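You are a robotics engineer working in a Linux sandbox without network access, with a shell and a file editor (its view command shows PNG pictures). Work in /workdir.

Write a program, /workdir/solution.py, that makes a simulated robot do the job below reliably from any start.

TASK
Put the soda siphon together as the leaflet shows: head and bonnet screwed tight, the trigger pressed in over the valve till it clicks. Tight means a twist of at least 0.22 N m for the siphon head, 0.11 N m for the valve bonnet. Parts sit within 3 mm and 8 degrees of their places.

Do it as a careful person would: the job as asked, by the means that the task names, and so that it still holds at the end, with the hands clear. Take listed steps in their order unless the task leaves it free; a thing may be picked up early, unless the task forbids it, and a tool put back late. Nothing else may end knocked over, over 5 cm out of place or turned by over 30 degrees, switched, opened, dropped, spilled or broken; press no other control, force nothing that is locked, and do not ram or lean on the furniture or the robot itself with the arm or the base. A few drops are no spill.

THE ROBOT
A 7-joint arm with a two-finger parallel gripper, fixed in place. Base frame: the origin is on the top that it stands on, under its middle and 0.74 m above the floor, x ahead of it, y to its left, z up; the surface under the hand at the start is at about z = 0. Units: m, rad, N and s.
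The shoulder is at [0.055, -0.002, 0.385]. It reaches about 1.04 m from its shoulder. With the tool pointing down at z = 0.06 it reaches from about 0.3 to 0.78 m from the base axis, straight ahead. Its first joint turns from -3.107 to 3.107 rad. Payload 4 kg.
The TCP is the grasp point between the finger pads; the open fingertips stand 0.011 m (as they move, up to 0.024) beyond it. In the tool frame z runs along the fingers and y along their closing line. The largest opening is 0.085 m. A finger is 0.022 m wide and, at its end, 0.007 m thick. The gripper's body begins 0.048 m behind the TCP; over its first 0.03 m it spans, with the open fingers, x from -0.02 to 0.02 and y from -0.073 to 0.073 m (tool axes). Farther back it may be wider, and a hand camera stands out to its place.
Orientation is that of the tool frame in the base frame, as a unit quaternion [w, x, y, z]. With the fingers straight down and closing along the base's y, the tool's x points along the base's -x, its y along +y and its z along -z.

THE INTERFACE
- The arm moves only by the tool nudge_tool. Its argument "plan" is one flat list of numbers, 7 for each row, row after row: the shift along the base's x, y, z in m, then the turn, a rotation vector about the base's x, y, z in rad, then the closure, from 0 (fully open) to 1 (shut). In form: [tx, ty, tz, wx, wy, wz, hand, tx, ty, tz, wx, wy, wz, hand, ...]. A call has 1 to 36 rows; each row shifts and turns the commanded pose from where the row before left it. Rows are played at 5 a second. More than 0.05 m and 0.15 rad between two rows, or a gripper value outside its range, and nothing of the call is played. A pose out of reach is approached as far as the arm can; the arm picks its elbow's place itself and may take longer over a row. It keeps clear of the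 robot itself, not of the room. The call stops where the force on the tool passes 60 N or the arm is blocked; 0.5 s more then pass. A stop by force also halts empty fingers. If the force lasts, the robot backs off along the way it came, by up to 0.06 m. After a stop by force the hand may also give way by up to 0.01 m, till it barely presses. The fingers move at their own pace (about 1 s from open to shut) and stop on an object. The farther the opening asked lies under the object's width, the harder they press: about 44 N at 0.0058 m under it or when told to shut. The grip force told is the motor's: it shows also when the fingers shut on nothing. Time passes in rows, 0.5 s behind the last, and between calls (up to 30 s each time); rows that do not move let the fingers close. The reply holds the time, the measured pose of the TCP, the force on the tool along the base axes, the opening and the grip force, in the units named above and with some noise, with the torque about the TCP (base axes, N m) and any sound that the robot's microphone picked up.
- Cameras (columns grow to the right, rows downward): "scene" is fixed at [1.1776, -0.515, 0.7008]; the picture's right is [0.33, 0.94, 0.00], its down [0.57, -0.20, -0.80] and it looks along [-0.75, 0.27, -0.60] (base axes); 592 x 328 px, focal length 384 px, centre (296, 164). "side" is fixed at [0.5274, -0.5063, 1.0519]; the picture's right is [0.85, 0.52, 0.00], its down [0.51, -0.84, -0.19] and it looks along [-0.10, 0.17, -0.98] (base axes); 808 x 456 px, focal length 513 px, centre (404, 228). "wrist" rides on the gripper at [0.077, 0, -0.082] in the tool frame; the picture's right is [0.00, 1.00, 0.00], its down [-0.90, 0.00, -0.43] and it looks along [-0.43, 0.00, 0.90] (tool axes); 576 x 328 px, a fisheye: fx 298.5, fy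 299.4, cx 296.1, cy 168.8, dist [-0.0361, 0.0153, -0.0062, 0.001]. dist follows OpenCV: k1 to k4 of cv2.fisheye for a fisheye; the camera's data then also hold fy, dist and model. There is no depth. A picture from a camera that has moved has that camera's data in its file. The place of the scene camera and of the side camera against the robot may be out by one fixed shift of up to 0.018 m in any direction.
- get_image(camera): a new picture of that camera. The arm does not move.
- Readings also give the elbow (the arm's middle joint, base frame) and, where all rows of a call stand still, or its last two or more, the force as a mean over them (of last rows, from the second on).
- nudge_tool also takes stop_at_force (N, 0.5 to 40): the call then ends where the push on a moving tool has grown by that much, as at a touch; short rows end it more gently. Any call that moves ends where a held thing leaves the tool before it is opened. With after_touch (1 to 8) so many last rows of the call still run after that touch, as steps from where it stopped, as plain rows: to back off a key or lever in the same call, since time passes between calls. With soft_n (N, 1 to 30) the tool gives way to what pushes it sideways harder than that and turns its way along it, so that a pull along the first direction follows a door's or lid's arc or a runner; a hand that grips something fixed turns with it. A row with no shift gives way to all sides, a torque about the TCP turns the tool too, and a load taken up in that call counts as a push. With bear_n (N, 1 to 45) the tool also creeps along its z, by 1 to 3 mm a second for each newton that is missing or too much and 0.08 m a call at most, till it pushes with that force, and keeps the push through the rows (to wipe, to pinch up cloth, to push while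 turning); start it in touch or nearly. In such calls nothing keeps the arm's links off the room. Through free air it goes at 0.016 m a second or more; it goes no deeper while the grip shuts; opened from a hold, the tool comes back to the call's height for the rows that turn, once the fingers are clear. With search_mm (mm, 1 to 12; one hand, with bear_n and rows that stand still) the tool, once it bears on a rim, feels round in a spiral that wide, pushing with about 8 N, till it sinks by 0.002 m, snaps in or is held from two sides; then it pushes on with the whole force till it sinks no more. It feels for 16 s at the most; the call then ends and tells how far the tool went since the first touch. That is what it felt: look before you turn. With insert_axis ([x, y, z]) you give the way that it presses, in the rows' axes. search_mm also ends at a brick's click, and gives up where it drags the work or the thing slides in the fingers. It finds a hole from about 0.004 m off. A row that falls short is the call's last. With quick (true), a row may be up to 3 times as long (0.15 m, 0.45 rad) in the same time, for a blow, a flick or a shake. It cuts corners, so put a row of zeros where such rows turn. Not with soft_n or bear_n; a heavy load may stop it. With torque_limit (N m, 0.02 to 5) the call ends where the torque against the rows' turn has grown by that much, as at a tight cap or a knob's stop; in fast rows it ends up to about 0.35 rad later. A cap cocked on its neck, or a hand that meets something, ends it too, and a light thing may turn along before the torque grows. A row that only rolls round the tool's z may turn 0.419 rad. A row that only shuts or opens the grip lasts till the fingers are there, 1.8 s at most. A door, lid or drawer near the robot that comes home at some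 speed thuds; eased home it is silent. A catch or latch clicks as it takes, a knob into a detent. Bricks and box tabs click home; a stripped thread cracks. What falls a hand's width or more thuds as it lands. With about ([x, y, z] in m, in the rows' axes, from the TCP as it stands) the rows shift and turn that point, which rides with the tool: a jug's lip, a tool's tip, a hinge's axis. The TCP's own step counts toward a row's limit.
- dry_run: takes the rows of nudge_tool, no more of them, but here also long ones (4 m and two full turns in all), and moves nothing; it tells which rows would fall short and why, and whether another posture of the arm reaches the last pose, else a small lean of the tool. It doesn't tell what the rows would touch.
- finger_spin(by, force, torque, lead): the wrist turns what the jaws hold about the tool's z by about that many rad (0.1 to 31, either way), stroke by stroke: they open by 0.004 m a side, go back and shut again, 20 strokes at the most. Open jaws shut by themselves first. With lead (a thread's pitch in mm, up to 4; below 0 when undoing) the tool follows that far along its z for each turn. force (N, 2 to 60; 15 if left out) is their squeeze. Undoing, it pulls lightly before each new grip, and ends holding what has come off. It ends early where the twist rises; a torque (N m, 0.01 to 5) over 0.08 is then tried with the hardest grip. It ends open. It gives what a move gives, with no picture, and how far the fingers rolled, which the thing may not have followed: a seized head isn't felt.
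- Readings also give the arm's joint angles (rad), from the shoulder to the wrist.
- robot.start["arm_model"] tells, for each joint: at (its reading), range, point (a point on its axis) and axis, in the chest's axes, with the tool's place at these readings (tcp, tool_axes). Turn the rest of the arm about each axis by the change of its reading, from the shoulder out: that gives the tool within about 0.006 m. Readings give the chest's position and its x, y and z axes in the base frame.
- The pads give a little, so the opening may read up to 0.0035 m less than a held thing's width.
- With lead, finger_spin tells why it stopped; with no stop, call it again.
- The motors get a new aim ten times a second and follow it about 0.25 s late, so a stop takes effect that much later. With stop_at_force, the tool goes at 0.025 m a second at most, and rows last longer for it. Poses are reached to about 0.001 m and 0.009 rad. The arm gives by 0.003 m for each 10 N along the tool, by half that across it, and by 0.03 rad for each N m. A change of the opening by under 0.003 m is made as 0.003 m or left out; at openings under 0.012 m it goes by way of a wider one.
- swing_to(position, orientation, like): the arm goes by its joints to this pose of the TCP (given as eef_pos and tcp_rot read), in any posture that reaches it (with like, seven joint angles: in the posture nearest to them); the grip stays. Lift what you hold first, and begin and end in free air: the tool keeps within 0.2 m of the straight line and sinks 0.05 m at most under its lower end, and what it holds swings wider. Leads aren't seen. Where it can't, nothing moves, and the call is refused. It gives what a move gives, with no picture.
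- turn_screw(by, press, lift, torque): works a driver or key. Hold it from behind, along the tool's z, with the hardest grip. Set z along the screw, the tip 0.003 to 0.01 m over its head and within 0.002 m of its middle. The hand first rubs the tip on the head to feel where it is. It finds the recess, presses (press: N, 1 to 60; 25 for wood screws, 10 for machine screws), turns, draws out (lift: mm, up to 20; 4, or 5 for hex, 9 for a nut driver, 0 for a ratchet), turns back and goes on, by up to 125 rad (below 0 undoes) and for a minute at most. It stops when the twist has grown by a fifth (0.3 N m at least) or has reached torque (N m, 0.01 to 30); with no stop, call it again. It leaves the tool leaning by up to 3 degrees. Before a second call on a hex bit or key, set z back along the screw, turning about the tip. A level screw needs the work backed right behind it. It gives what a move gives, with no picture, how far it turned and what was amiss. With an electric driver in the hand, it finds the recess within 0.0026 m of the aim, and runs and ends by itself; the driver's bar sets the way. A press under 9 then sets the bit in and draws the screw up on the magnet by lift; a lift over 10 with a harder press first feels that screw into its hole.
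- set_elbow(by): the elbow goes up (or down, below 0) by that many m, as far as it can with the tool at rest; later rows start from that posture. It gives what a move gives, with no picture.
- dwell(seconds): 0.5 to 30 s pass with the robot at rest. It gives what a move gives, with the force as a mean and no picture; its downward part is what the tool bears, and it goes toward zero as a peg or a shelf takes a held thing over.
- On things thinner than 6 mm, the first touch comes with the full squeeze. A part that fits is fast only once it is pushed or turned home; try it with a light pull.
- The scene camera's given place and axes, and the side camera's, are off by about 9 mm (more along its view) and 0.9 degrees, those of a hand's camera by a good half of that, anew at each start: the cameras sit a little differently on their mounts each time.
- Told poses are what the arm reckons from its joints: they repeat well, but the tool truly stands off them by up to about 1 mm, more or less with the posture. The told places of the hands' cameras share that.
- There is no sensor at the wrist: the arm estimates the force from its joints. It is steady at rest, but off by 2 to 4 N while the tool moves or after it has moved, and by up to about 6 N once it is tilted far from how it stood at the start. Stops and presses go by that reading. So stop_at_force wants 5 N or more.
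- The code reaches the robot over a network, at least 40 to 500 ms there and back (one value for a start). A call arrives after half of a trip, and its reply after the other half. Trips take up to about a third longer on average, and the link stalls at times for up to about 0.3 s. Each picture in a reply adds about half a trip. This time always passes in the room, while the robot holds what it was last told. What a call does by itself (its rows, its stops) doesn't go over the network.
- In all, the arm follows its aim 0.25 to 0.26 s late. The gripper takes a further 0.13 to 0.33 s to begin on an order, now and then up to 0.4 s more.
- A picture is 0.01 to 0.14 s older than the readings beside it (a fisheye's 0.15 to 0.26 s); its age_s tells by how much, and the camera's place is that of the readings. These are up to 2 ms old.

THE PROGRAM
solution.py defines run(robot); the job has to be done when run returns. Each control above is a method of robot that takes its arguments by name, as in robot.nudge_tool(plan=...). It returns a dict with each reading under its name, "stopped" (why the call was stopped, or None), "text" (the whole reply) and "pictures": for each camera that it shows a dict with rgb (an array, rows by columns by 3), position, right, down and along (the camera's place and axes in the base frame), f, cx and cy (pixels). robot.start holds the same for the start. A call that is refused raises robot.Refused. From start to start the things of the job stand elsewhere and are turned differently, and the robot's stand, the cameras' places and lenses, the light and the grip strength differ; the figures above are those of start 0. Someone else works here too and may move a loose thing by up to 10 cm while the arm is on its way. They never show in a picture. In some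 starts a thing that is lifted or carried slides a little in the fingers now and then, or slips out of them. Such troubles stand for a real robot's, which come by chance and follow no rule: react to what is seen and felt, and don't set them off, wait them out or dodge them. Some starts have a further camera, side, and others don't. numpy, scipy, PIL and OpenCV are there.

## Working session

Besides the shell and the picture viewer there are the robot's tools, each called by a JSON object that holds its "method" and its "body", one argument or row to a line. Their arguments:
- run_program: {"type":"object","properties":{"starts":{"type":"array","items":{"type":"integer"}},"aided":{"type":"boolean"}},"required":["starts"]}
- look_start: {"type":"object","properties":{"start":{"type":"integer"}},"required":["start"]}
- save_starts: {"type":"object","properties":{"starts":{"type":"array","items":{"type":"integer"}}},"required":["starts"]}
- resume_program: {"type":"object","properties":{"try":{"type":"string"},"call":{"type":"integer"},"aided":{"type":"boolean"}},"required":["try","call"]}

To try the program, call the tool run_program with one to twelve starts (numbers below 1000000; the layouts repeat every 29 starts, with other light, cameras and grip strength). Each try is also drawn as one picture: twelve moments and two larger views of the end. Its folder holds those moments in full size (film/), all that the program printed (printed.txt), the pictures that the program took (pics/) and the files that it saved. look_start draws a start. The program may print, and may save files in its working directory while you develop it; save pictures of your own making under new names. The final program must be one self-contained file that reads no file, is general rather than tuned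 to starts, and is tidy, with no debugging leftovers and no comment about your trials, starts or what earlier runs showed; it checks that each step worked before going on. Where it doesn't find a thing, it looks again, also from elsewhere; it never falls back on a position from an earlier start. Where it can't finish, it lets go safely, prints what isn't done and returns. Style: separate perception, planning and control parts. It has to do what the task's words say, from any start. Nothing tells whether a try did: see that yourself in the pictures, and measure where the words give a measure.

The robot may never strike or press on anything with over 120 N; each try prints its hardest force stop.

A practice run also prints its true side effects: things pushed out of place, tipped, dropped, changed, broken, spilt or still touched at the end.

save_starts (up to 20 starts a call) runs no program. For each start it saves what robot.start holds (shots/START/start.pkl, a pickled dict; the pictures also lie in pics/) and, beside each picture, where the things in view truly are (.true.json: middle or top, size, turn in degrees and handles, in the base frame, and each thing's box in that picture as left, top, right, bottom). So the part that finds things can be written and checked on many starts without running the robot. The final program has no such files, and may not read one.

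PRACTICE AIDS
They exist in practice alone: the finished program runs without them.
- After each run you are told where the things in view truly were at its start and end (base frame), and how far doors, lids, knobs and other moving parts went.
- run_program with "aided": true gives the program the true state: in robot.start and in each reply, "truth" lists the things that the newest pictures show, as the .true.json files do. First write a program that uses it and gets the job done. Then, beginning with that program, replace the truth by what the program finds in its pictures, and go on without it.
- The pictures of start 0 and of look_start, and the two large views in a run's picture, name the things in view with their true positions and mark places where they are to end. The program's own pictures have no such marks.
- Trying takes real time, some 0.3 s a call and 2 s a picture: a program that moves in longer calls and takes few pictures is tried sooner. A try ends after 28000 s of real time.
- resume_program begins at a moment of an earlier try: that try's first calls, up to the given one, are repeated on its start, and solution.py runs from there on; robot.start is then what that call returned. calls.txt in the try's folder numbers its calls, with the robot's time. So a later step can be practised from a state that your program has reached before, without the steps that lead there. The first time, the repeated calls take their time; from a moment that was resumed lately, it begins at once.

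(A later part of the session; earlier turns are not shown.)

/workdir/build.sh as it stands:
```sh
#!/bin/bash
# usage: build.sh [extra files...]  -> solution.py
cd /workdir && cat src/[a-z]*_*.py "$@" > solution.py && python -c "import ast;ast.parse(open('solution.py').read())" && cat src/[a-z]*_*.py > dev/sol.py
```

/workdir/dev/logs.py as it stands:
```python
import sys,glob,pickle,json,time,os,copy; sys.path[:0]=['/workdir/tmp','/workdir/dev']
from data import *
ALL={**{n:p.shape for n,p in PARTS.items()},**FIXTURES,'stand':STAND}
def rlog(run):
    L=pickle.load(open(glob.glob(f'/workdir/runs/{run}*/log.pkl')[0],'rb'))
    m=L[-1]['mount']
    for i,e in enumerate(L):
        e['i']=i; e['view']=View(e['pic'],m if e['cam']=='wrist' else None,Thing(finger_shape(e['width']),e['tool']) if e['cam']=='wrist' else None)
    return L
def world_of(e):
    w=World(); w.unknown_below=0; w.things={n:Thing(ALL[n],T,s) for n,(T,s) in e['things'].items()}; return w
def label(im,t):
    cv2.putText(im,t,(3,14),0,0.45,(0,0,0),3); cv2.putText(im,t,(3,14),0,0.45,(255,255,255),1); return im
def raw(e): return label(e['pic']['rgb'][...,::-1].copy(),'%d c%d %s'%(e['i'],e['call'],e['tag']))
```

```bash
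cd /workdir && cat src/e2_lookout.py; cat tmp/pp.sh; cat tmp/p4.py; cat dev/trace.py
```

```text
class Lookout:
    """Takes the hand camera round, and keeps the world up to date with what it sees."""

    ASLANT, CLOSE, WIDE = (0.16, (0.7, 0.5, 0.9)), (0.18, (0.5, 0.3, 0.7)), (0.36, (0.25, 0.45))
    SURVEY = [(-0.27, -0.03), (0.27, -0.03)]
    FARTHER = [(0, -0.14), (0, 0.1), (-0.3, 0.2), (0.3, 0.2), (-0.48, -0.1), (0.48, -0.1), (-0.5, 0.2), (0.5, 0.2)]

    def __init__(self, arm, mover, planner):
        self.arm, self.mover, self.planner, self.world = arm, mover, planner, planner.world
        self.finder, self.mount = Finder(self.world), np.eye(4)
        self.bench = None       # under the bottle, its y axis toward the wall

    def view(self):
        return View(self.arm.picture("wrist"), self.mount, Thing(finger_shape(self.arm.width), self.arm.pose))

    def views_from(self, poses):
        """A view from each of the tool poses that can be reached."""
        views = []
        for T in poses:
            with suppress(Setback):
                self.mover.travel(T)
                views.append(self.view())
        return views

    def look_at(self, target, gap, slants, count, skip=(), views=()):
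        """Some views, and this many more of a point, from unlike directions; from farther off if need be."""
        arm, views = self.arm, list(views)
        for _ in range(count):
            others = [unit(view.eye - target) for view in views]
            choices = (self.planner.viewpoints(target, gap + more, slants, arm.joints, arm.width, others, skip)
                       for more in (0, 0.05, 0.1, 0.16))
            for T, posture in (choice for ranked in choices for choice in itertools.islice(ranked, 3)):
                with suppress(Setback):
                    self.mover.travel(T, posture)
                    views.append(self.view())
                    break
        return views

    def look_round(self, middle, height, side_step=0):
        """Views down on a point, from all round it."""
        outward = atan2(middle[1], middle[0])
        yaws = np.radians([135, 45, -45, -135]) * (1 if self.arm.joints[6] > 0 else -1)
        return self.views_from(shift(*middle[:2], height) @ pointing_down(outward + yaw) @ shift(0, side * side_step, 0)
                               for yaw, side in zip(yaws, (1, -1, 1, -1)))

    def bottle_guesses(self):
        """Where the bottle seems to stand: in the first pictures, then in new ones to all sides from higher up."""
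        def best(views):
            found = sorted((self.finder.fixture("bottle", [view]) for view in views), key=lambda pair: -pair[1])
            return spaced([thing.middle for thing, quality in found if quality > PLAUSIBLE], 0.1)

        start = self.arm.robot.start
        yield from best(View(picture) for picture in start["pictures"].values())
        for yaw in circle(6):
            views = self.views_from([shift(*start["eef_pos"][:2], 0.45) @ pointing_down(yaw)])
            yield from best([*views, View(self.arm.picture("scene"))])

    def find_siphon(self):
        """Finds the bottle and its holder, and by them how the hand camera sits. Gives the views."""
        for guess in self.bottle_guesses():
            views = self.look_round(guess, 0.34, side_step=0.06)
            found = [(view, *self.finder.fixture("bottle", [view])) for view in views]
            places = {view: thing.pose[:3, 3] for view, thing, quality in found if quality > SURE}
            if len(places) >= 3:
                break
        else:
            raise Setback("the bottle wasn't found")
        middle = np.mean(list(places.values()), axis=0)
        self.mount = shift(np.mean([(middle - place) @ view.pose[:3, :3] for view, place in places.items()], axis=0))
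        bottle = self.world.things["bottle"] = Thing(BOTTLE, shift(middle))
        self.mount = calibrate([bottle], views, self.mount, (6, 4, 3, 2, 1.5))
        holder = self.world.things["holder"] = self.finder.fixture("holder", views, [bottle.middle])[0]
        self.mount = calibrate([bottle, holder], views, self.mount, (3, 2, 1.5, 1, 1))
        return views

    def find_leaflet(self, views):
        """Finds the leaflet: the tallest thing on the table, with the wall behind it."""
        bottle, table = self.world.things["bottle"], self.world.table
        for azimuth in circle(6):
            table.update(views, [])
            table.trace()
            leaflet, quality = self.finder.fixture("leaflet", views)
            if quality > SURE and table.outline is not None:
                self.world.things["leaflet"] = replace(leaflet, slack=4 * MM)
                self.world.unknown_below = BOTTLE.vertices[:, 2].max()
                self.place_wall()
                return
            views = views + self.views_from([shift(bottle.middle + 0.3 * Z) @ pointing_down(azimuth)])
        raise Setback("the leaflet wasn't found")

    def place_wall(self):
        """Puts the wall along the table's edge behind the leaflet."""
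        things, table = self.world.things, self.world.table
        table.trace()
        normal = table.side_toward(things["leaflet"].pose[:3, 1])
        ground = np.vstack([table.outline[:, 0], apply(things["leaflet"].pose, LEAFLET.vertices)[:, :2]])
        self.world.wall = normal, (ground @ normal[:2]).max()
        self.bench = shift(things["bottle"].pose[:3, 3]) @ turn(Z, atan2(-normal[0], normal[1]))

    def spots(self, offsets):
        """Places on the table at some offsets from the bottle, but for those at the robot's foot."""
        places = (apply(self.bench, [*offset, 0]) for offset in offsets)
        return [place for place in places if hypot(*place[:2]) > 0.2]

    def look_over(self, place):
        """Wide views of a place on the table."""
        views = self.look_at(place + 30 * MM * Z, *self.WIDE, 2, skip=[*PARTS, *BOARDS])
        self.world.table.update(views, [self.world.things["leaflet"]])
        return views

    def survey(self):
        """Finds everything on the table."""
        things = self.world.things
        views = self.find_siphon()
        self.find_leaflet(views)
        views += self.look_round(things["bottle"].middle, 0.205)
        for spot in self.spots(self.SURVEY):
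            views += self.look_over(spot)
        self.place_wall()
        self.mount = calibrate([things["bottle"], things["holder"]], views, self.mount, (2, 1.5, 1, 1, 1))
        if edge_match(things["bottle"], views, [things["holder"]]) < 0.5:
            raise Setback("the hand camera's pictures don't agree on the bottle")
        for spot in self.spots(self.FARTHER):
            if self.note_boards(views):
                break
            views += self.look_over(spot)
        for name in ("tube", "head", "trigger", "bonnet", "seal", "stem", "spring"):
            self.note(PARTS[name], views)
        self.world.unknown_below = 0

    def note_boards(self, views):
        """Puts the boards in the world, the surer one first so that it isn't taken for the other. True for both."""
        things = self.world.things
        for name in BOARDS:
            things.pop(name, None)
        for _ in BOARDS:
            found = {name: self.finder.fixture(name, views) for name in BOARDS if name not in things}
            name, (board, quality) = max(found.items(), key=lambda item: item[1][1])
            if quality < SURE:
                return False
            things[name] = replace(board, slack=2 * MM)
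        return True

    def note(self, part, views, near=None, radius=0.15, avoid=()):
        """Puts a loose part in the world where it seems to lie, or takes it out. Gives the quality."""
        thing, quality = self.finder.part(part, views, near, radius, avoid) if views else (None, -1)
        self.world.forget(part.name)
        if quality > PLAUSIBLE:
            self.world.things[part.name] = replace(thing, slack=3 * MM)
        return quality

    def locate(self, part, loose):
        """Finds a loose part anew and exactly, and checks on the other loose ones round it.

        It looks first where the part was last known, then where it was last dropped, then all over the table.
        """
        things, mistakes = self.world.things, []
        spots = self.spots(self.SURVEY + self.FARTHER)
        last = things[part.name].middle if part.name in things else self.arm.last_drop
        for spot in [None, last * [1, 1, 0], *sorted(spots, key=lambda spot: distance(spot, last))]:
            if spot is not None:
                self.note(part, self.look_over(spot), avoid=mistakes)
            for _ in range(3):
                if part.name not in things:
                    break
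                guess = things[part.name].middle
                views = self.look_at(guess, *self.CLOSE, 2, skip=(part.name, *BOARDS))
                if views and self.settle(part, views, guess):
                    self.refresh([other for other in loose if other is not part], views, guess)
                    self.world.doubtful.clear()
                    return things[part.name]
                if part.name not in things:
                    mistakes.append(guess)
        raise Lost("it wasn't found")

    def settle(self, part, views, guess):
        """Whether close views leave no doubt of where a part lies. If not, it is noted where it seems to be."""
        things = self.world.things
        quality, least = self.note(part, views, guess), SURE
        if PLAUSIBLE < quality < SURE + 0.15 and distance(things[part.name].middle, guess) < 0.04:
            views = self.look_at(things[part.name].middle, *self.CLOSE, 1, (part.name, *BOARDS), views)
            quality, least = self.note(part, views, guess), PLAUSIBLE
        if quality > least and distance(things[part.name].middle, guess) < 0.05:
            return True
        if self.note(part, views[-1:], guess) < SURE:
            self.world.forget(part.name)
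        return False

    def refresh(self, parts, views, middle):
        """Checks on those of some parts that were lying near a point."""
        for part in parts:
            thing = self.world.things.get(part.name)
            if thing and distance(thing.middle, middle) < 0.12:
                clues = self.finder.clues(part.name, part.shape, views)
                if clues.best_views(thing, 1) and clues.quality(clues.refine(thing.pose, FLAT)) < PLAUSIBLE:
                    self.note(part, views, thing.middle)

    def confirm(self, part):
        """The pose of a part that the hand is about to take, as seen from where the hand is."""
        known = self.world.things[part.name]
        clues = self.finder.clues(part.name, part.shape, [self.view()])
        seen = clues.refine(known.pose, np.array([1 * MM, 1 * MM, 0, 0, 0, 0.02]))
        is_there = clues.quality(seen) > PLAUSIBLE or edge_match(seen, clues.views, clues.screens) > 0.5
        if not is_there or distance(seen.middle, known.middle) > 4 * MM:
            raise Setback("it no longer lies where it was seen")
        self.world.things[part.name] = seen
        return seen.pose

    def held(self, view):
        """The part in the hand, where a view shows it."""
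        arm = self.arm
        return self.finder.in_hand(arm.grip.part, arm.held, arm.pose @ shift(0, 0, fingertip(arm.width) - 6 * MM), view)

    def drift(self, name, views, screens=()):
        """How far a thing stands from its known place, as the hand sees it now."""
        thing = self.world.things[name]
        screens = [*screens, *(other for other in self.world.things.values() if other is not thing)]
        spread = np.array([0.8 * MM, 0.8 * MM, 0.2 * MM, 0, 0, 0])
        return fit(thing, views, spread, (3, 2, 1.5, 1, 1), screens).middle - thing.middle

    def inspect(self, part, place):
        """Looks whether a part is on the siphon. Puts it in the world as it is seen there, or takes it out."""
        things, views, in_valve = self.world.things, [], part.name in ("stem", "spring")
        top = apply(place, part.shape.vertices[:, 2].max() * Z)
        for least in (SURE + 0.1, PLAUSIBLE):
            views = self.look_at(top, *self.ASLANT, 3 if in_valve else 2, list(things), views)
            if not views:
                raise Setback("the siphon can't be looked at")
            if part.name == "bonnet":
                self.refit_head(views)
            if in_valve:
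                thing = self.finder.in_valve(part, place, views)
            else:
                thing = self.finder.on_siphon(part, place, views, least)
            if thing:
                things[part.name] = replace(thing, slack=0)
                self.world.doubtful.clear()
                return thing
        self.world.forget(part.name)
        return None

    def refit_head(self, views):
        """Follows the head, which turns a little with the bottle in its holder."""
        things = self.world.things
        screens = [thing for name, thing in things.items() if name != "head"]
        spread = np.array([0.5 * MM, 0.5 * MM, 0, 0, 0, 0.1])
        guesses = [Thing(HEAD, things["head"].pose @ turn(Z, yaw), 0) for yaw in np.radians([0, -7, -14, -21, 7])]
        fits = [fit(guess, views, spread, (4, 3, 2, 1.5, 1, 1), screens, guess.pose) for guess in guesses]
        things["head"] = max(fits, key=lambda head: edge_match(head, views, screens))
#!/bin/bash
# usage: pp.sh SCRIPT OUT [args]
export OMP_NUM_THREADS=1; cd /workdir; s=$1; o=$2; shift; shift
A=033_start23,033_start27,033_start29,033_start32,033_start34,035_start30,035_start31,035_start37,035_start38,035_start40,035_start41,038_start46
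B=035_start42,035_start43,038_start47,038_start49,038_start50,038_start51,038_start52,038_start53,038_start54,038_start55,038_start56,038_start57,038_start58
(python $s $A "$@" > tmp/a.txt 2>&1 & python $s $B "$@" > tmp/b.txt 2>&1; wait); cat tmp/a.txt tmp/b.txt > $o
# chains of moves from the logged poses ("as") and from random dropped poses
import sys; sys.path[:0]=['dev','tmp']
from jobof import *
from p2 import sample
for run in sys.argv[1].split(','):
    L=rlog(run)
    for k,n in enumerate(PARTS):
        E=[e for e in L if e['tag']=='confirm:'+n]
        if not E or (sys.argv[2]!='all' and n not in sys.argv[2].split(',')): continue
        for mode in sys.argv[3].split(','):
            j=job_of(run,E[0]['call']-1,n,L); w=j.world; p=PARTS[n]; by='-'
            if mode!='as':
                rng=np.random.default_rng([int(run[-2:]),k,len(mode)])
                for _ in range(20):
                    src,by=sample(w,p,j.lookout.bench,rng,mode.rstrip('_'))
                    if src is not None and w.table.depth(src[:3,3])>.02: break
                else: continue
                w.things[n]=Thing(p.shape,src,.003)
            up=w.things[n].pose[2,:3].round(1); r=hypot(*w.things[n].middle[:2]); out=chain(j,n,5,False)
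            print(run,n,mode,by.replace(' ','_'),'steps',len(out) if out[-1]!='NONE' else 'NONE','r%.2f'%r,up,' | '.join(o.split(' ->')[0]+' '+o.split()[-1] for o in out),flush=True)


# ---- development tracing (not part of the final program) ----
import pickle, time, traceback
_N={'dip tube':'tube','neck seal':'seal','siphon head':'head','valve stem':'stem','valve spring':'spring','valve bonnet':'bonnet','siphon trigger':'trigger','siphon bottle':'bottle','leaflet':'leaflet'}
_LOG=[]; _TRUTH={}; _J=[None]; _TAG=['']; _CALLS=[0]; _OUT=[]; _FULL=[]
np.set_printoptions(precision=1,suppress=True,linewidth=200)
def _p(*a): _OUT.append(' '.join(map(str,('[%d %ds]'%(_CALLS[0],_J[0].arm.reading['clock']),*a))))
class _Robot:
    def __init__(s,r): s._r=r; s.start=r.start; s.Refused=r.Refused
    def __getattr__(s,n):
        f=getattr(s._r,n)
        def g(**k):
            try: r=f(**k)
            except s._r.Refused as e: _p('REFUSED',n,str(e)[:10],'moved',np.round(k.get('like',[]),2).tolist(),'from',_J[0].arm.joints.round(2).tolist()); raise
            _CALLS[0]+=1
            if n=='get_image':
                T={_N.get(t['name'],t['name']):t for t in r.get('truth') or []}
                _TRUTH.update({m:dict(t,at=len(_LOG)) for m,t in T.items()}); j=_J[0]
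                _LOG.append(dict(pic=r['pictures'][k['camera']],cam=k['camera'],tool=j.arm.pose,q=j.arm.joints,width=j.arm.width,T=T,tag=_TAG[0],call=_CALLS[0],mount=j.lookout.mount,wall=j.world.wall,bench=j.lookout.bench,outline=j.world.table.outline,
                    things={m:(t.pose.copy(),t.slack) for m,t in j.world.things.items()},grip=j.arm.grip and (j.arm.grip.part.name,j.arm.grip.tool)))
            else:
                extra=[l[:110] for l in r['text'].split('\n') if l.startswith(('heard','stopped','fingers rolled','the tool went'))]
                opts={a:b for a,b in k.items() if a not in('plan','position','orientation','like','insert_axis')}
                _FULL.append(dict(call=_CALLS[0],n=n,k=k,tag=_TAG[0],r={a:b for a,b in r.items() if a not in('pictures','truth')}))
                if extra or (opts and 'stop_at_force' not in opts):
                    _J[0].arm.reading=r; _p('   ',_TAG[0],n[:5],','.join('%s=%s'%(a[:6],b) for a,b in opts.items()),np.array(r['eef_pos'])*1000,'F',r['contact_force'],'tz',r['wrist_torque'][2],'w%.1f'%(r['width']*1000),[e.split(';')[0].replace('the force on the tool changed by as much as was asked','force').replace('the torque grew by the amount asked','torque') for e in extra])
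            return r
        return g
def _err(name,T):
    t=_TRUTH.get(name)
    if not t: return ''
    sh=PARTS[name].shape if name in PARTS else FIXTURES[name]
    return 'err%s tilt %.0f/%d%s%s'%((apply(T,sh.middle)-t['centre'])*1000,np.degrees(tilt_of(T)),t['tilt'],' yaw %.0f/%d'%(np.degrees(yaw_of(T)),t['yaw']) if name in('head','trigger') else '','' if t['at']==len(_LOG)-1 else ' (old)')
def _wrap(cls,name,show=None):
    f=getattr(cls,name)
    def g(self,*a,**k):
        old=_TAG[0]; _TAG[0]=name+(':'+a[0].name if a and isinstance(a[0],Part) else ''); t0=time.process_time()
        try: r=f(self,*a,**k)
        except Setback as e:
            if not getattr(e,'told',0): _p('SETBACK in',name,e); e.told=1
            raise
        finally: _TAG[0]=old
        if show:
            m=show(self,r,*a,**k)
            if m: _p(name,m,*(['cpu %.0f'%(time.process_time()-t0)] if time.process_time()-t0>5 else []))
        return r
    setattr(cls,name,g)
_Q=[]
def _quality(self,thing,f=Clues.quality):
    _Q.append(f(self,thing)); return _Q[-1]
Clues.quality=_quality
_wrap(Lookout,'survey',lambda s,r:'mount %s %s missing %s'%(s.mount[:3,3]*1000,_err('bottle',s.world.things['bottle'].pose),[n for n in [*PARTS,*BOARDS] if n not in s.world.things]))
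_wrap(Lookout,'note',lambda s,r,p,v,*a,**k:'%s q%.2f n%d %s'%(p.name,r,len(v),_err(p.name,s.world.things[p.name].pose) if p.name in s.world.things else '-') if len(v)<8 or r<1 else '')
_wrap(Lookout,'locate',lambda s,r,p,l:'%s at %s'%(p.name,r.middle*1e3))
_wrap(Lookout,'confirm',lambda s,r,p:'q%.2f %s'%(_Q[-1],_err(p.name,r)))
def _held(s,r,v):
    a=s.arm; d=inverse(a.pose)@r.pose@a.grip.tool; c=(r.middle-apply(a.held,r.shape.middle))@a.pose[:3,:3]
    return '%s moved %s rot %s e%.2f %s'%(a.grip.part.name,c*1000,np.degrees(rotvec_between(np.eye(4),d)),edge_match(r,[v]),_err(a.grip.part.name,r.pose))
_wrap(Lookout,'held',_held)
_wrap(Lookout,'drift',lambda s,r,n,*a:'%s %s'%(n,r*1000))
_wrap(Lookout,'inspect')
_wrap(Lookout,'refit_head',lambda s,r,v:_err('head',s.world.things['head'].pose))
def _sip(s,r,p,e,v,least):
    q=s.clues(p.name,p.shape,v,True).quality(r) if r else _Q[-1]
    return '%s q%.2f '%(p.name,q)+('off %s %s'%((r.pose-e)[:3,3]*1000,_err(p.name,r.pose)) if r else 'NONE')
_wrap(Finder,'on_siphon',_sip)
_wrap(Job,'state_of',lambda s,r,p:'%s %s'%(p.name,r))
_wrap(Handler,'transfer',lambda s,r,p,*a,**k:'%s '%p.name+('a%.0f back%.0f up%.0f tilt%.0f g%.1f c%.1f'%(np.degrees(r.grip.style[0]),r.grip.style[1]*1e3,r.grip.style[2]*1e3,np.degrees(pi-tilt_of(r.source@r.grip.tool)),r.grip.cost,r.cost) if r else 'NONE'))
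_wrap(Handler,'stopover',lambda s,r,p,*a:'up %s'%r.target[2,:3] if r else 'NONE')
_wrap(Fitter,'pick',lambda s,r,t:'w%.1f f%.0f'%(s.arm.width*1000,s.arm.reading['grip_force']))
_wrap(Fitter,'let_go'); _wrap(Mover,'go_straight',lambda s,r,*a:'REFUSED -> %s'%r); _wrap(Planner,'path',lambda s,r,*a:'' if r is not None else 'NONE')
_wrap(Fitter,'insert',lambda s,r,t,*a:'z%.1f'%(s.world.things[t.grip.part.name].pose[2,3]*1000))
_wrap(Fastener,'aim_head',lambda s,r,a:'by %.0f'%np.degrees(a)); _wrap(Fastener,'screw_head',lambda s,r:'wanted %.0f'%np.degrees(wrap(s.head_start-s.HEAD_LEAD)))
for _n in ('press_seal','screw_bonnet','press_trigger'): _wrap(Fastener,_n)
for _n in ('bring','put_aside'): _wrap(Job,_n)
_wrap(Fitter,'lay_down'); _wrap(Fitter,'drag')
_wrap(Handler,'dragging',lambda s,r,p,*a:'lean%.0f w%.0f g%.1f c%.1f by %s'%(np.degrees(r.grip.style[0]),r.grip.hold.width*1e3,r.grip.cost,r.cost,(r.target-r.source)[:2,3]*1e3) if r else 'NONE')
_init=Job.__init__
def _newinit(self,robot): _J[0]=self; _init(self,robot)
Job.__init__=_newinit
_run=run
def run(robot):
    try: _run(_Robot(robot))
    except Exception: print(traceback.format_exc()[-1200:])
    finally:
        pickle.dump(_LOG,open('log.pkl','wb')); pickle.dump((_FULL,{a:b for a,b in robot.start.items() if a!='pictures'}),open('calls.pkl','wb')); open('trace.txt','w').write('\n'.join(_OUT)+'\n')
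```

```bash
cd /workdir && ./build.sh dev/trace.py && time tmp/pp.sh tmp/p4.py tmp/cov_trig.txt trigger as,any; cut -c1-170 tmp/cov_trig.txt
```

```text
033_start23 trigger as - steps 2 r0.72 [0. 1. 0.] lay_down h0 a90 b0 u0 t0/0 g0.0 c3.8 12s | h0 a108 b4 u0 t18/81 g0.2 c2.2 1s
033_start23 trigger any - steps 3 r0.76 [ 0.  0. -1.] lay_down h1 a180 b0 u2 t0/31 g0.5 c8.1 8s | lay_down h3 a0 b0 u11 t59/60 g1.0 c5.9 8s | h3 a66 b-4 u0 t6/24 g0.3 c1.
033_start27 trigger as - steps 1 r0.45 [0. 1. 0.] h0 a80 b4 u5 t10/95 g0.3 c5.0 7s
033_start27 trigger any - steps 1 r0.61 [0. 1. 0.] h0 a90 b2 u0 t0/90 g0.1 c2.1 0s
033_start29 trigger as - steps 1 r0.54 [0. 1. 0.] h0 a100 b4 u2 t10/85 g0.2 c2.8 1s
033_start29 trigger any - steps 1 r0.75 [0.5 0.  0.9] h3 a72 b-4 u0 t12/18 g0.3 c2.2 0s
033_start32 trigger as - steps 1 r0.32 [0. 1. 0.] h0 a108 b4 u0 t18/81 g0.2 c2.5 0s
033_start32 trigger any - steps 1 r0.68 [0. 1. 0.] h0 a100 b4 u0 t10/85 g0.2 c2.3 0s
033_start34 trigger as - steps 1 r0.74 [-0.  1. -0.] h0 a100 b4 u0 t10/85 g0.2 c2.1 0s
033_start34 trigger any - steps 2 r0.83 [0.5 0.  0.9] lay_down h3 a30 b0 u5 t30/30 g0.6 c4.6 7s | h3 a80 b-4 u0 t20/10 g0.3 c1.2 0s
035_start30 trigger as - steps 1 r0.80 [-0.   0.9  0.3] h0 a100 b4 u0 t17/85 g0.2 c2.3 0s
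035_start30 trigger any - steps 1 r0.88 [0.5 0.  0.9] h3 a90 b-4 u0 t30/0 g0.3 c1.8 0s
035_start31 trigger as - steps 1 r0.66 [0. 1. 0.] h0 a90 b2 u0 t0/90 g0.1 c2.2 0s
035_start31 trigger any - steps 1 r0.28 [0. 1. 0.] h0 a108 b4 u0 t18/81 g0.2 c3.5 0s
035_start37 trigger as - steps 1 r0.70 [0. 1. 0.] h0 a90 b2 u0 t0/90 g0.1 c2.0 0s
035_start37 trigger any - steps 3 r0.66 [ 0.  0. -1.] lay_down h1 a180 b0 u2 t0/31 g0.5 c9.3 7s | lay_down h2 a0 b0 u5 t59/60 g1.1 c6.5 7s | h3 a72 b-4 u0 t12/18 g0.3 c1.
035_start38 trigger as - steps 1 r0.76 [0. 1. 0.] h0 a100 b4 u0 t10/85 g0.2 c2.5 0s
035_start38 trigger any - steps 1 r0.41 [0.5 0.  0.9] h3 a80 b-4 u0 t20/10 g0.3 c1.6 0s
035_start40 trigger as - steps 1 r0.62 [0. 1. 0.] h0 a90 b2 u0 t0/90 g0.1 c1.8 0s
035_start40 trigger any - steps 3 r0.53 [ 0.  0. -1.] lay_down h1 a180 b0 u2 t0/31 g0.5 c7.7 8s | lay_down h3 a0 b0 u11 t59/60 g1.0 c5.6 8s | h3 a80 b-4 u0 t20/10 g0.3 c1
035_start41 trigger as - steps 1 r0.38 [0. 1. 0.] h0 a90 b2 u2 t0/90 g0.1 c2.7 0s
035_start41 trigger any - steps 2 r0.85 [0.5 0.  0.9] lay_down h0 a135 b4 u5 t52/52 g0.3 c5.0 8s | h3 a66 b-4 u0 t6/24 g0.3 c1.4 0s
035_start42 trigger as - steps 2 r0.80 [0. 1. 0.] lay_down h1 a80 b4 u0 t10/10 g0.7 c4.3 8s | h0 a108 b4 u0 t18/81 g0.2 c2.2 0s
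035_start42 trigger any - steps 1 r0.64 [0. 1. 0.] h0 a100 b4 u0 t10/85 g0.2 c2.1 0s
035_start43 trigger as - steps 1 r0.79 [-0.   1.   0.1] h0 a100 b6 u5 t9/85 g1.5 c3.7 1s
035_start43 trigger any - steps 1 r0.38 [0.5 0.  0.9] h3 a80 b-4 u0 t20/10 g0.3 c2.3 0s
038_start49 trigger as - steps 1 r0.34 [0. 1. 0.] h0 a108 b4 u0 t18/81 g0.2 c3.6 0s
038_start49 trigger any - steps 1 r0.57 [0. 1. 0.] h0 a100 b4 u0 t10/85 g0.2 c3.5 1s
038_start50 trigger as - steps 1 r0.76 [0.1 1.  0.1] h0 a108 b2 u5 t9/81 g0.2 c3.2 0s
038_start50 trigger any - steps 3 r0.79 [ 0.  0. -1.] lay_down h1 a165 b0 u2 t15/34 g0.5 c8.6 5s | lay_down h3 a0 b0 u11 t59/60 g1.0 c6.1 5s | h3 a90 b-4 u0 t30/0 g0.3 c1
038_start51 trigger as - steps 2 r0.79 [0. 1. 0.] lay_down h1 a100 b4 u2 t10/10 g0.7 c5.0 7s | h0 a100 b4 u0 t10/85 g0.2 c2.0 0s
038_start51 trigger any - steps 2 r0.39 [ 0.  0. -1.] lay_down h1 a108 b4 u11 t72/18 g1.2 c7.9 6s | h0 a100 b4 u0 t10/85 g0.2 c2.3 0s
038_start52 trigger as - steps 1 r0.72 [0. 1. 0.] h0 a90 b2 u0 t0/90 g0.1 c2.0 0s
038_start52 trigger any - steps 3 r0.32 [ 0.  0. -1.] lay_down h1 a165 b0 u2 t15/34 g0.5 c8.3 7s | lay_down h3 a0 b0 u11 t59/60 g1.0 c5.8 7s | h3 a80 b-4 u0 t20/10 g0.3 c
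038_start53 trigger as - steps 1 r0.64 [0. 1. 0.] h0 a90 b2 u0 t0/90 g0.1 c2.0 0s
038_start53 trigger any - steps 2 r0.47 [ 0. -1.  0.] lay_down h2 a80 b4 u0 t10/85 g1.2 c6.9 7s | h3 a66 b-4 u0 t6/24 g0.3 c1.3 0s
038_start55 trigger as - steps 1 r0.68 [0. 1. 0.] h0 a90 b2 u0 t0/90 g0.1 c1.8 0s
038_start55 trigger any - steps 1 r0.80 [0. 1. 0.] h0 a100 b4 u0 t10/85 g0.2 c2.1 0s
038_start57 trigger as - steps 1 r0.73 [0. 1. 0.] h1 a90 b4 u0 t0/90 g0.7 c2.9 0s
038_start57 trigger any - steps 3 r0.86 [ 0. -1.  0.] lay_down h1 a66 b6 u2 t24/24 g1.4 c11.6 8s | lay_down h2 a72 b4 u0 t18/81 g1.2 c7.6 9s | h3 a66 b-4 u2 t6/24 g0.4 c1
038_start58 trigger as - steps 1 r0.54 [0. 1. 0.] h0 a100 b4 u2 t10/85 g0.2 c2.8 1s
038_start58 trigger any - steps 2 r0.66 [ 0. -1.  0.] lay_down h2 a80 b4 u0 t10/85 g1.2 c7.3 8s | h3 a80 b-4 u0 t20/10 g0.3 c1.4 0s
real	1m40.098s
user	3m11.390s
sys	0m4.528s
```

{"method": "run_program", "body": {
  "starts": [102,103,104,105,106,107,108,109,110,111,112,113],
  "aided": true
}}

```text
start 102: the program ran to its end; ended at 944 s after 379 calls; force stops 0; side effects: none; picture: runs/047_start102/film.png
truly, at the start (base frame, m): dip tube middle [0.215, -0.308, 0.078], turned 6.0 degrees; neck seal middle [0.274, -0.302, 0.027], turned 6.0 degrees; valve stem middle [0.397, -0.312, 0.023], turned -46.0 degrees; valve spring middle [0.531, -0.404, 0.012], turned -44.0 degrees; siphon head middle [0.676, -0.313, 0.016], turned 160.0 degrees; valve bonnet middle [0.572, -0.349, 0.011], turned 166.0 degrees; siphon trigger middle [0.844, -0.321, 0.007], turned -166.0 degrees; leaflet middle [0.489, 0.035, 0.133], turned -19.0 degrees; siphon bottle middle [0.5, -0.24, 0.078], turned 0.0 degrees; parts board middle [0.74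, -0.2, 0.017], turned 0.0 degrees
truly, at the end (base frame, m): dip tube middle [0.5, -0.24, 0.106], turned 46.0 degrees; neck seal middle [0.5, -0.24, 0.16], turned 31.0 degrees; valve stem middle [0.5, -0.241, 0.2], turned 65.0 degrees; siphon head middle [0.49, -0.235, 0.172], turned 153.0 degrees; valve bonnet middle [0.5, -0.24, 0.203], turned 33.0 degrees; siphon trigger middle [0.531, -0.256, 0.206], turned 154.0 degrees; siphon bottle middle [0.5, -0.24, 0.078], turned -1.0 degrees; leaflet middle [0.489, 0.035, 0.133], turned -19.0 degrees; parts board middle [0.74, -0.2, 0.017], turned 0.0 degrees
The stem: it slipped out of the fingers.
The spring: it no longer lies where it was seen.
The siphon is put together.

start 103: the program ran to its end; ended at 1013 s after 358 calls; force stops 0; side effects: none; picture: runs/047_start103/film.png
truly, at the start (base frame, m): dip tube middle [0.158, -0.219, 0.078], turned -38.0 degrees; neck seal middle [0.205, -0.256, 0.027], turned -38.0 degrees; valve stem middle [0.191, -0.593, 0.023], turned -63.0 degrees; valve spring middle [0.382, -0.605, 0.012], turned -162.0 degrees; siphon head middle [0.318, -0.653, 0.016], turned -67.0 degrees; valve bonnet middle [0.377, -0.546, 0.011], turned 152.0 degrees; siphon trigger middle [0.599, -0.546, 0.012], turned 2.0 degrees; siphon bottle middle [0.29, -0.417, 0.078], turned -45.0 degrees; leaflet middle [0.404, -0.189, 0.133], turned -49.0 degrees; parts board middle [0.205, -0.256, 0.036], turned -38.0 degrees; parts board middle [0.521, -0.535, 0.017], turned -66.0 degrees
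truly, at the end (base frame, m): dip tube middle [0.29, -0.418, 0.106], turned 48.0 degrees; neck seal middle [0.29, -0.418, 0.16], turned 34.0 degrees; siphon head middle [0.284, -0.408, 0.172], turned 120.0 degrees; valve bonnet middle [0.29, -0.417, 0.203], turned -76.0 degrees; siphon trigger middle [0.308, -0.448, 0.206], turned 120.0 degrees; siphon bottle middle [0.29, -0.417, 0.078], turned -45.0 degrees; leaflet middle [0.404, -0.189, 0.133], turned -49.0 degrees; parts board middle [0.205, -0.256, 0.036], turned -38.0 degrees; parts board middle [0.521, -0.535, 0.017], turned -66.0 degrees
The siphon is put together.

start 104: the program ran to its end; ended at 897 s after 341 calls; force stops 0; side effects: none; picture: runs/047_start104/film.png
truly, at the start (base frame, m): dip tube middle [0.231, -0.158, 0.078], turned -25.0 degrees; neck seal middle [0.286, -0.183, 0.027], turned -25.0 degrees; valve stem middle [0.432, -0.353, 0.023], turned -25.0 degrees; valve spring middle [0.821, -0.326, 0.012], turned -179.0 degrees; siphon head middle [0.725, -0.249, 0.016], turned -14.0 degrees; valve bonnet middle [0.765, -0.322, 0.011], turned -136.0 degrees; siphon trigger middle [0.631, -0.118, 0.007], turned -34.0 degrees; siphon bottle middle [0.5, -0.19, 0.078], turned 0.0 degrees; leaflet middle [0.517, 0.085, 0.133], turned 1.0 degrees; parts board middle [0.286, -0.183, 0.036], turned -25.0 degrees; parts board middle [0.763, -0.113, 0.017], turned 14.0 degrees
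truly, at the end (base frame, m): dip tube middle [0.5, -0.191, 0.106], turned 8.0 degrees; neck seal middle [0.5, -0.191, 0.16], turned 45.0 degrees; valve stem middle [0.5, -0.191, 0.2], turned 169.0 degrees; valve spring middle [0.5, -0.191, 0.196], turned 104.0 degrees; siphon head middle [0.489, -0.186, 0.172], turned 155.0 degrees; valve bonnet middle [0.5, -0.191, 0.203], turned 69.0 degrees; siphon trigger middle [0.532, -0.205, 0.206], turned 157.0 degrees; siphon bottle middle [0.5, -0.191, 0.078], turned 0.0 degrees; leaflet middle [0.517, 0.085, 0.133], turned 1.0 degrees; parts board middle [0.286, -0.183, 0.036], turned -25.0 degrees
The siphon is put together.

start 105: the program ran to its end; ended at 941 s after 364 calls; force stops 0; side effects: none; picture: runs/047_start105/film.png
truly, at the start (base frame, m): dip tube middle [0.092, -0.266, 0.078], turned -6.0 degrees; neck seal middle [0.152, -0.272, 0.027], turned -6.0 degrees; valve stem middle [0.322, -0.319, 0.023], turned -40.0 degrees; valve spring middle [0.543, -0.293, 0.012], turned 16.0 degrees; siphon head middle [0.486, -0.397, 0.016], turned 59.0 degrees; valve bonnet middle [0.67, -0.348, 0.011], turned -166.0 degrees; siphon trigger middle [0.784, -0.21, 0.007], turned -56.0 degrees; leaflet middle [0.38, -0.017, 0.133], turned -7.0 degrees; siphon bottle middle [0.4, -0.24, 0.078], turned 0.0 degrees
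truly, at the end (base frame, m): dip tube middle [0.4, -0.24, 0.106], turned 44.0 degrees; neck seal middle [0.4, -0.24, 0.16], turned 48.0 degrees; valve stem middle [0.4, -0.239, 0.2], turned 111.0 degrees; valve spring middle [0.401, -0.24, 0.196], turned -144.0 degrees; siphon head middle [0.39, -0.235, 0.172], turned 152.0 degrees; valve bonnet middle [0.4, -0.24, 0.203], turned -20.0 degrees; siphon trigger middle [0.431, -0.257, 0.206], turned 152.0 degrees; siphon bottle middle [0.4, -0.24, 0.078], turned -1.0 degrees; leaflet middle [0.38, -0.017, 0.133], turned -7.0 degrees; parts board middle [0.664, -0.229, 0.017], turned -9.0 degrees
The siphon is put together.

start 106: the program ran to its end; ended at 1058 s after 421 calls; force stops 0; side effects: none; picture: runs/047_start106/film.png
truly, at the start (base frame, m): dip tube middle [0.306, -0.019, 0.078], turned 31.0 degrees; neck seal middle [0.357, 0.012, 0.027], turned 31.0 degrees; valve stem middle [0.371, 0.177, 0.023], turned -100.0 degrees; valve spring middle [0.448, 0.116, 0.012], turned 140.0 degrees; siphon head middle [0.609, 0.193, 0.016], turned -165.0 degrees; valve bonnet middle [0.642, 0.303, 0.011], turned -164.0 degrees; siphon trigger middle [0.742, 0.435, 0.007], turned 143.0 degrees; siphon bottle middle [0.452, 0.255, 0.078], turned 45.0 degrees; leaflet middle [0.235, 0.321, 0.133], turned 58.0 degrees; parts board middle [0.594, 0.453, 0.017], turned 45.0 degrees
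truly, at the end (base frame, m): dip tube middle [0.452, 0.255, 0.106], turned 51.0 degrees; neck seal middle [0.452, 0.254, 0.16], turned 47.0 degrees; valve stem middle [0.453, 0.255, 0.2], turned 162.0 degrees; valve spring middle [0.452, 0.254, 0.196], turned 80.0 degrees; siphon head middle [0.443, 0.248, 0.172], turned -145.0 degrees; valve bonnet middle [0.453, 0.255, 0.203], turned 58.0 degrees; siphon trigger middle [0.481, 0.274, 0.206], turned -145.0 degrees; siphon bottle middle [0.453, 0.255, 0.078], turned 44.0 degrees; leaflet middle [0.235, 0.321, 0.133], turned 58.0 degrees; parts board middle [0.594, 0.453, 0.017], turned 45.0 degrees
The trigger: it slipped out of the fingers.
The trigger: it slipped out of the fingers.
The siphon is put together.

start 107: the program ran to its end; ended at 849 s after 336 calls; force stops 0; side effects: none; picture: runs/047_start107/film.png
truly, at the start (base frame, m): dip tube middle [0.222, -0.263, 0.078], turned -3.0 degrees; neck seal middle [0.282, -0.265, 0.027], turned -3.0 degrees; valve stem middle [0.182, -0.362, 0.023], turned -88.0 degrees; valve spring middle [0.633, -0.234, 0.012], turned -71.0 degrees; siphon head middle [0.528, -0.403, 0.016], turned -86.0 degrees; valve bonnet middle [0.73, -0.331, 0.011], turned 88.0 degrees; siphon trigger middle [0.378, -0.141, 0.007], turned 124.0 degrees; siphon bottle middle [0.45, -0.24, 0.078], turned 0.0 degrees; parts board middle [0.282, -0.265, 0.036], turned -3.0 degrees
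truly, at the end (base frame, m): dip tube middle [0.45, -0.239, 0.106], turned 19.0 degrees; neck seal middle [0.451, -0.239, 0.16], turned 17.0 degrees; valve stem middle [0.451, -0.239, 0.2], turned 40.0 degrees; valve spring middle [0.45, -0.24, 0.196], turned 93.0 degrees; siphon head middle [0.44, -0.236, 0.172], turned 158.0 degrees; valve bonnet middle [0.45, -0.24, 0.203], turned -56.0 degrees; siphon trigger middle [0.482, -0.253, 0.206], turned 158.0 degrees; siphon bottle middle [0.45, -0.24, 0.078], turned -1.0 degrees; parts board middle [0.282, -0.265, 0.036], turned -3.0 degrees; leaflet middle [0.441, 0.056, 0.133], turned -3.0 degrees
The siphon is put together.

start 108: the simulator could not run this start; take another

start 109: the program ran to its end; ended at 893 s after 348 calls; force stops 0; side effects: none; picture: runs/047_start109/film.png
truly, at the start (base frame, m): dip tube middle [0.162, -0.311, 0.078], turned 22.0 degrees; neck seal middle [0.218, -0.289, 0.027], turned 22.0 degrees; valve stem middle [0.541, -0.262, 0.023], turned 127.0 degrees; valve spring middle [0.532, -0.101, 0.012], turned -135.0 degrees; siphon head middle [0.527, -0.345, 0.016], turned -164.0 degrees; valve bonnet middle [0.517, -0.195, 0.011], turned -14.0 degrees; siphon trigger middle [0.702, -0.362, 0.007], turned 89.0 degrees; leaflet middle [0.415, 0.089, 0.133], turned 1.0 degrees; siphon bottle middle [0.4, -0.19, 0.078], turned 0.0 degrees
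truly, at the end (base frame, m): dip tube middle [0.4, -0.19, 0.106], turned 47.0 degrees; neck seal middle [0.4, -0.19, 0.16], turned 44.0 degrees; siphon head middle [0.39, -0.184, 0.172], turned 150.0 degrees; valve bonnet middle [0.4, -0.19, 0.203], turned 95.0 degrees; siphon trigger middle [0.431, -0.207, 0.206], turned 152.0 degrees; siphon bottle middle [0.4, -0.19, 0.078], turned 0.0 degrees; leaflet middle [0.415, 0.089, 0.133], turned 1.0 degrees; parts board middle [0.64, -0.15, 0.017], turned 0.0 degrees; parts board middle [0.218, -0.289, 0.036], turned 22.0 degrees
The siphon is put together.

start 110: the simulator could not run this start; take another

start 111: the program ran to its end; ended at 949 s after 375 calls; force stops 0; side effects: none; picture: runs/047_start111/film.png
truly, at the start (base frame, m): dip tube middle [0.25, -0.178, 0.078], turned 15.0 degrees; neck seal middle [0.308, -0.163, 0.027], turned 15.0 degrees; valve stem middle [0.717, -0.224, 0.023], turned 122.0 degrees; valve spring middle [0.497, -0.049, 0.012], turned 99.0 degrees; siphon head middle [0.818, -0.266, 0.016], turned 170.0 degrees; valve bonnet middle [0.661, -0.125, 0.011], turned -138.0 degrees; siphon trigger middle [0.577, -0.278, 0.007], turned 74.0 degrees; siphon bottle middle [0.55, -0.14, 0.078], turned 0.0 degrees; parts board middle [0.308, -0.163, 0.036], turned 15.0 degrees
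truly, at the end (base frame, m): dip tube middle [0.55, -0.14, 0.106], turned 53.0 degrees; neck seal middle [0.55, -0.14, 0.16], turned 49.0 degrees; valve stem middle [0.55, -0.14, 0.2], turned -116.0 degrees; valve spring middle [0.55, -0.141, 0.196], turned -66.0 degrees; siphon head middle [0.54, -0.135, 0.172], turned 152.0 degrees; valve bonnet middle [0.55, -0.14, 0.203], turned 20.0 degrees; siphon trigger middle [0.581, -0.157, 0.206], turned 146.0 degrees; siphon bottle middle [0.55, -0.14, 0.078], turned -1.0 degrees; leaflet middle [0.617, 0.146, 0.133], turned 8.0 degrees; parts board middle [0.79, -0.1, 0.017], turned 0.0 degrees
The head: it slipped out of the fingers.
The siphon is put together.

start 112: the program ran to its end; ended at 1192 s after 458 calls; force stops 0; side effects: none; picture: runs/047_start112/film.png
truly, at the start (base frame, m): dip tube middle [0.789, 0.156, 0.078], turned 164.0 degrees; neck seal middle [0.732, 0.173, 0.027], turned 164.0 degrees; valve stem middle [0.722, 0.256, 0.005], turned 165.0 degrees; valve spring middle [0.232, 0.375, 0.012], turned 36.0 degrees; siphon head middle [0.301, 0.254, 0.016], turned 19.0 degrees; valve bonnet middle [0.444, 0.165, 0.011], turned -41.0 degrees; siphon trigger middle [0.579, 0.335, 0.007], turned -151.0 degrees; siphon bottle middle [0.55, 0.19, 0.078], turned 180.0 degrees; leaflet middle [0.668, -0.056, 0.133], turned 170.0 degrees; parts board middle [0.31, 0.15, 0.017], turned 180.0 degrees; parts board middle [0.732, 0.173, 0.036], turned 164.0 degrees
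truly, at the end (base frame, m): dip tube middle [0.55, 0.19, 0.106], turned 9.0 degrees; neck seal middle [0.55, 0.19, 0.16], turned 41.0 degrees; valve stem middle [0.549, 0.19, 0.2], turned 48.0 degrees; valve spring middle [0.55, 0.19, 0.196], turned 99.0 degrees; siphon head middle [0.557, 0.199, 0.172], turned 50.0 degrees; valve bonnet middle [0.55, 0.19, 0.203], turned 33.0 degrees; siphon trigger middle [0.528, 0.163, 0.206], turned 49.0 degrees; siphon bottle middle [0.55, 0.19, 0.078], turned -179.0 degrees; leaflet middle [0.668, -0.056, 0.133], turned 170.0 degrees; parts board middle [0.732, 0.173, 0.036], turned 164.0 degrees; parts board middle [0.31, 0.148, 0.017], turned -180.0 degrees
The head: it slipped out of the fingers.
The head: it slipped out of the fingers.
The spring: it slipped out of the fingers.
The siphon is put together.

start 113: the program ran to its end; ended at 893 s after 332 calls; force stops 0; side effects: none; picture: runs/047_start113/film.png
truly, at the start (base frame, m): dip tube middle [0.297, -0.133, 0.078], turned 35.0 degrees; neck seal middle [0.346, -0.099, 0.027], turned 35.0 degrees; valve stem middle [0.689, -0.018, 0.023], turned -1.0 degrees; valve spring middle [0.497, -0.256, 0.012], turned 115.0 degrees; siphon head middle [0.698, -0.249, 0.016], turned 32.0 degrees; valve bonnet middle [0.834, -0.304, 0.011], turned -145.0 degrees; siphon trigger middle [0.609, -0.298, 0.007], turned -53.0 degrees; parts board middle [0.346, -0.099, 0.036], turned 35.0 degrees; siphon bottle middle [0.55, -0.14, 0.078], turned 0.0 degrees
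truly, at the end (base frame, m): dip tube middle [0.55, -0.14, 0.106], turned 43.0 degrees; neck seal middle [0.55, -0.14, 0.16], turned 45.0 degrees; valve stem middle [0.551, -0.14, 0.2], turned 144.0 degrees; valve spring middle [0.551, -0.14, 0.196], turned -92.0 degrees; siphon head middle [0.54, -0.135, 0.172], turned 154.0 degrees; valve bonnet middle [0.55, -0.14, 0.203], turned -17.0 degrees; siphon trigger middle [0.581, -0.156, 0.206], turned 151.0 degrees; siphon bottle middle [0.55, -0.14, 0.078], turned 1.0 degrees; leaflet middle [0.531, 0.141, 0.133], turned -3.0 degrees; parts board middle [0.79, -0.1, 0.017], turned 0.0 degrees; parts board middle [0.346, -0.099, 0.036], turned 35.0 degrees
The siphon is put together.
```

```bash
cd /workdir; ls runs/047_start108 runs/047_start110 2>&1 | head -30; tail -25 runs/047_start111/trace.txt | cut -c1-220
```

```text
ls: cannot access 'runs/047_start108': No such file or directory
ls: cannot access 'runs/047_start110': No such file or directory
[319 722s]     screw_bonnet nudge bear_n=6,torque=0.45 [ 549.5 -141.1  223.1] F [-0.6, 0.4, 5.5] tz 0.11 w31.7 []
[320 768s]     screw_bonnet finge by=8,force=15,torque=0.18,lead=1 [ 549.4 -140.4  221.3] F [0.4, 0.7, 1.3] tz 0.01 w47.7 ['fingers rolled: 7.994']
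[321 812s]     screw_bonnet finge by=8,force=15,torque=0.18,lead=1 [ 550.  -141.   219.9] F [1.3, -0.1, 0.1] tz -0.14 w47.2 ['fingers rolled: 7.365', 'stopped: the twist at the wrist rose to the torque asked for']
[322 825s]     screw_bonnet finge by=8,force=15,torque=0.18,lead=1 [ 550.1 -140.7  219.6] F [-0.2, -0.2, 1.3] tz -0.09 w47.2 ['fingers rolled: 0.035', 'stopped: the twist at the wrist rose to the torque asked for']
[328 837s] refit_head err[ 0.3  0.1 -0.3] tilt 0/0 yaw 150/152
[328 837s] on_siphon bonnet q1.27 off [-0.  -0.3 -0.9] err[-0.4 -0.9 -1. ] tilt 1/0
[328 837s] state_of bonnet home
[335 848s] note trigger q1.53 n2 err[-0.1 -0.5 -0.1] tilt 90/90 yaw 74/74
[335 848s] locate trigger at [ 576.9 -278.5    6.9]
[335 848s] transfer trigger a90 back2 up0 tilt0 g0.1 c2.0
[340 859s] confirm q1.52 err[-0.2 -0.2 -0.1] tilt 90/90 yaw 74/74
[344 866s] pick w7.7 f41
[349 883s] held trigger moved [ 0.9 -0.4  0.7] rot [-0.2 -0.9  0.1] e0.76 err[-0.   0.5  0.3] tilt 0/0 yaw 149/149
[349 883s] drift bonnet [-0.1  0.1  0.2]
[351 887s]     insert nudge stop_a=6 [ 589.4 -187.2  229. ] F [1.0, 0.2, -0.4] tz -0.04 w7.7 ['stopped in row 9: force']
[352 888s]     insert nudge stop_a=7 [ 590.5 -187.5  227.9] F [-0.2, -1.4, -0.4] tz -0.2 w7.7 ['stopped in row 4: force']
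[353 906s]     insert nudge bear_n=8,search=3 [ 589.8 -186.4  220.1] F [0.7, 0.2, 8.3] tz -0.16 w7.7 ['the tool went since the first touch: [-0.0005, 0.0008, -0.0004]']
[355 910s] insert z180.1
[362 923s] on_siphon trigger q1.36 off [0.2 0.9 0.7] err[-0.5 -0.5 -1. ] tilt 0/0 yaw 146/146
[362 923s] state_of trigger home
[366 931s]     press_trigger nudge stop_a=6 [ 578.  -155.7  258.9] F [0.3, 0.7, 1.8] tz 0.0 w0.0 ['stopped in row 10: force']
[367 934s]     press_trigger nudge bear_n=12 [ 578.2 -155.7  258.6] F [-2.2, 0.7, 12.3] tz -0.04 w0.0 []
[368 938s]     press_trigger nudge bear_n=25 [ 579.9 -156.1  257.9] F [-2.9, 0.0, 24.2] tz -0.03 w0.0 ['heard: snap']
[373 946s] on_siphon trigger q1.29 off [0.7 1.2 1. ] err[-0.  -0.4  1.3] tilt 0/0 yaw 146/146
[373 946s] state_of trigger home
```

```bash
cd /workdir && cat tmp/se.py; cat tmp/t.py; ls runs/047_start111; free -m; df -h /workdir /tmp
```

```text
import pickle,numpy as np,glob,sys
np.set_printoptions(precision=1,suppress=True,linewidth=220)
for d in sorted(sum([glob.glob(f'/workdir/runs/{p}*_start*') for p in sys.argv[1:]],[])):
    try: C,S=pickle.load(open(d+'/calls.pkl','rb'))
    except Exception: continue
    for i,c in enumerate(C):
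        if 'bear_n' in c['k'] and 'torque_limit' not in c['k'] and c['k']['bear_n'] in (8,20):
            print(d[-11:],c['tag'],c['call'],c['k']['bear_n'],'w%.1f'%(c['r']['width']*1e3),'dz %.1f'%((c['r']['eef_pos'][2]-C[i-1]['r']['eef_pos'][2])*1e3),np.array(c['r']['contact_force']),(c['r']['stopped'] or '')[:60])
            for j in (1,2):
                if i+j<len(C) and 'plan' in C[i+j]['k']:
                    want=np.reshape(C[i+j]['k']['plan'],(-1,7))[:,:3].sum(0)
                    print('      want',want*1e3,'err',(np.array(C[i+j]['r']['eef_pos'])-C[i+j-1]['r']['eef_pos']-want)*1e3,np.array(C[i+j]['r']['contact_force']),'w%.1f'%(C[i+j]['r']['width']*1e3))
import sys; sys.path[:0]=['dev','tmp']
from logs import *
# usage: t.py RUN [names]  : changes of the true places over the pictures
L=rlog(sys.argv[1]); last={}
for e in L:
    for n,t in e['T'].items():
        if len(sys.argv)>2 and n not in sys.argv[2].split(','): continue
        v=np.r_[np.array(t['centre'])*1e3,t['yaw'],t['tilt']]; k=(n,v[2]>25) if n=='parts board' else n
        if k not in last or np.abs(v-last[k]).max()>2.5: print(e['call'],e['tag'],n,v.round().astype(int).tolist()); last[k]=v
calls.pkl
calls.txt
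film
film.png
log.pkl
pics
printed.txt
solution.py
trace.txt
               total        used        free      shared  buff/cache   available
Mem:            3984         364        3425          13         439        3620
Swap:              0           0           0
Filesystem      Size  Used Avail Use% Mounted on
/dev/vda        252G  8.8G   73G  11% /
/dev/vda        252G  8.8G   73G  11% /
```

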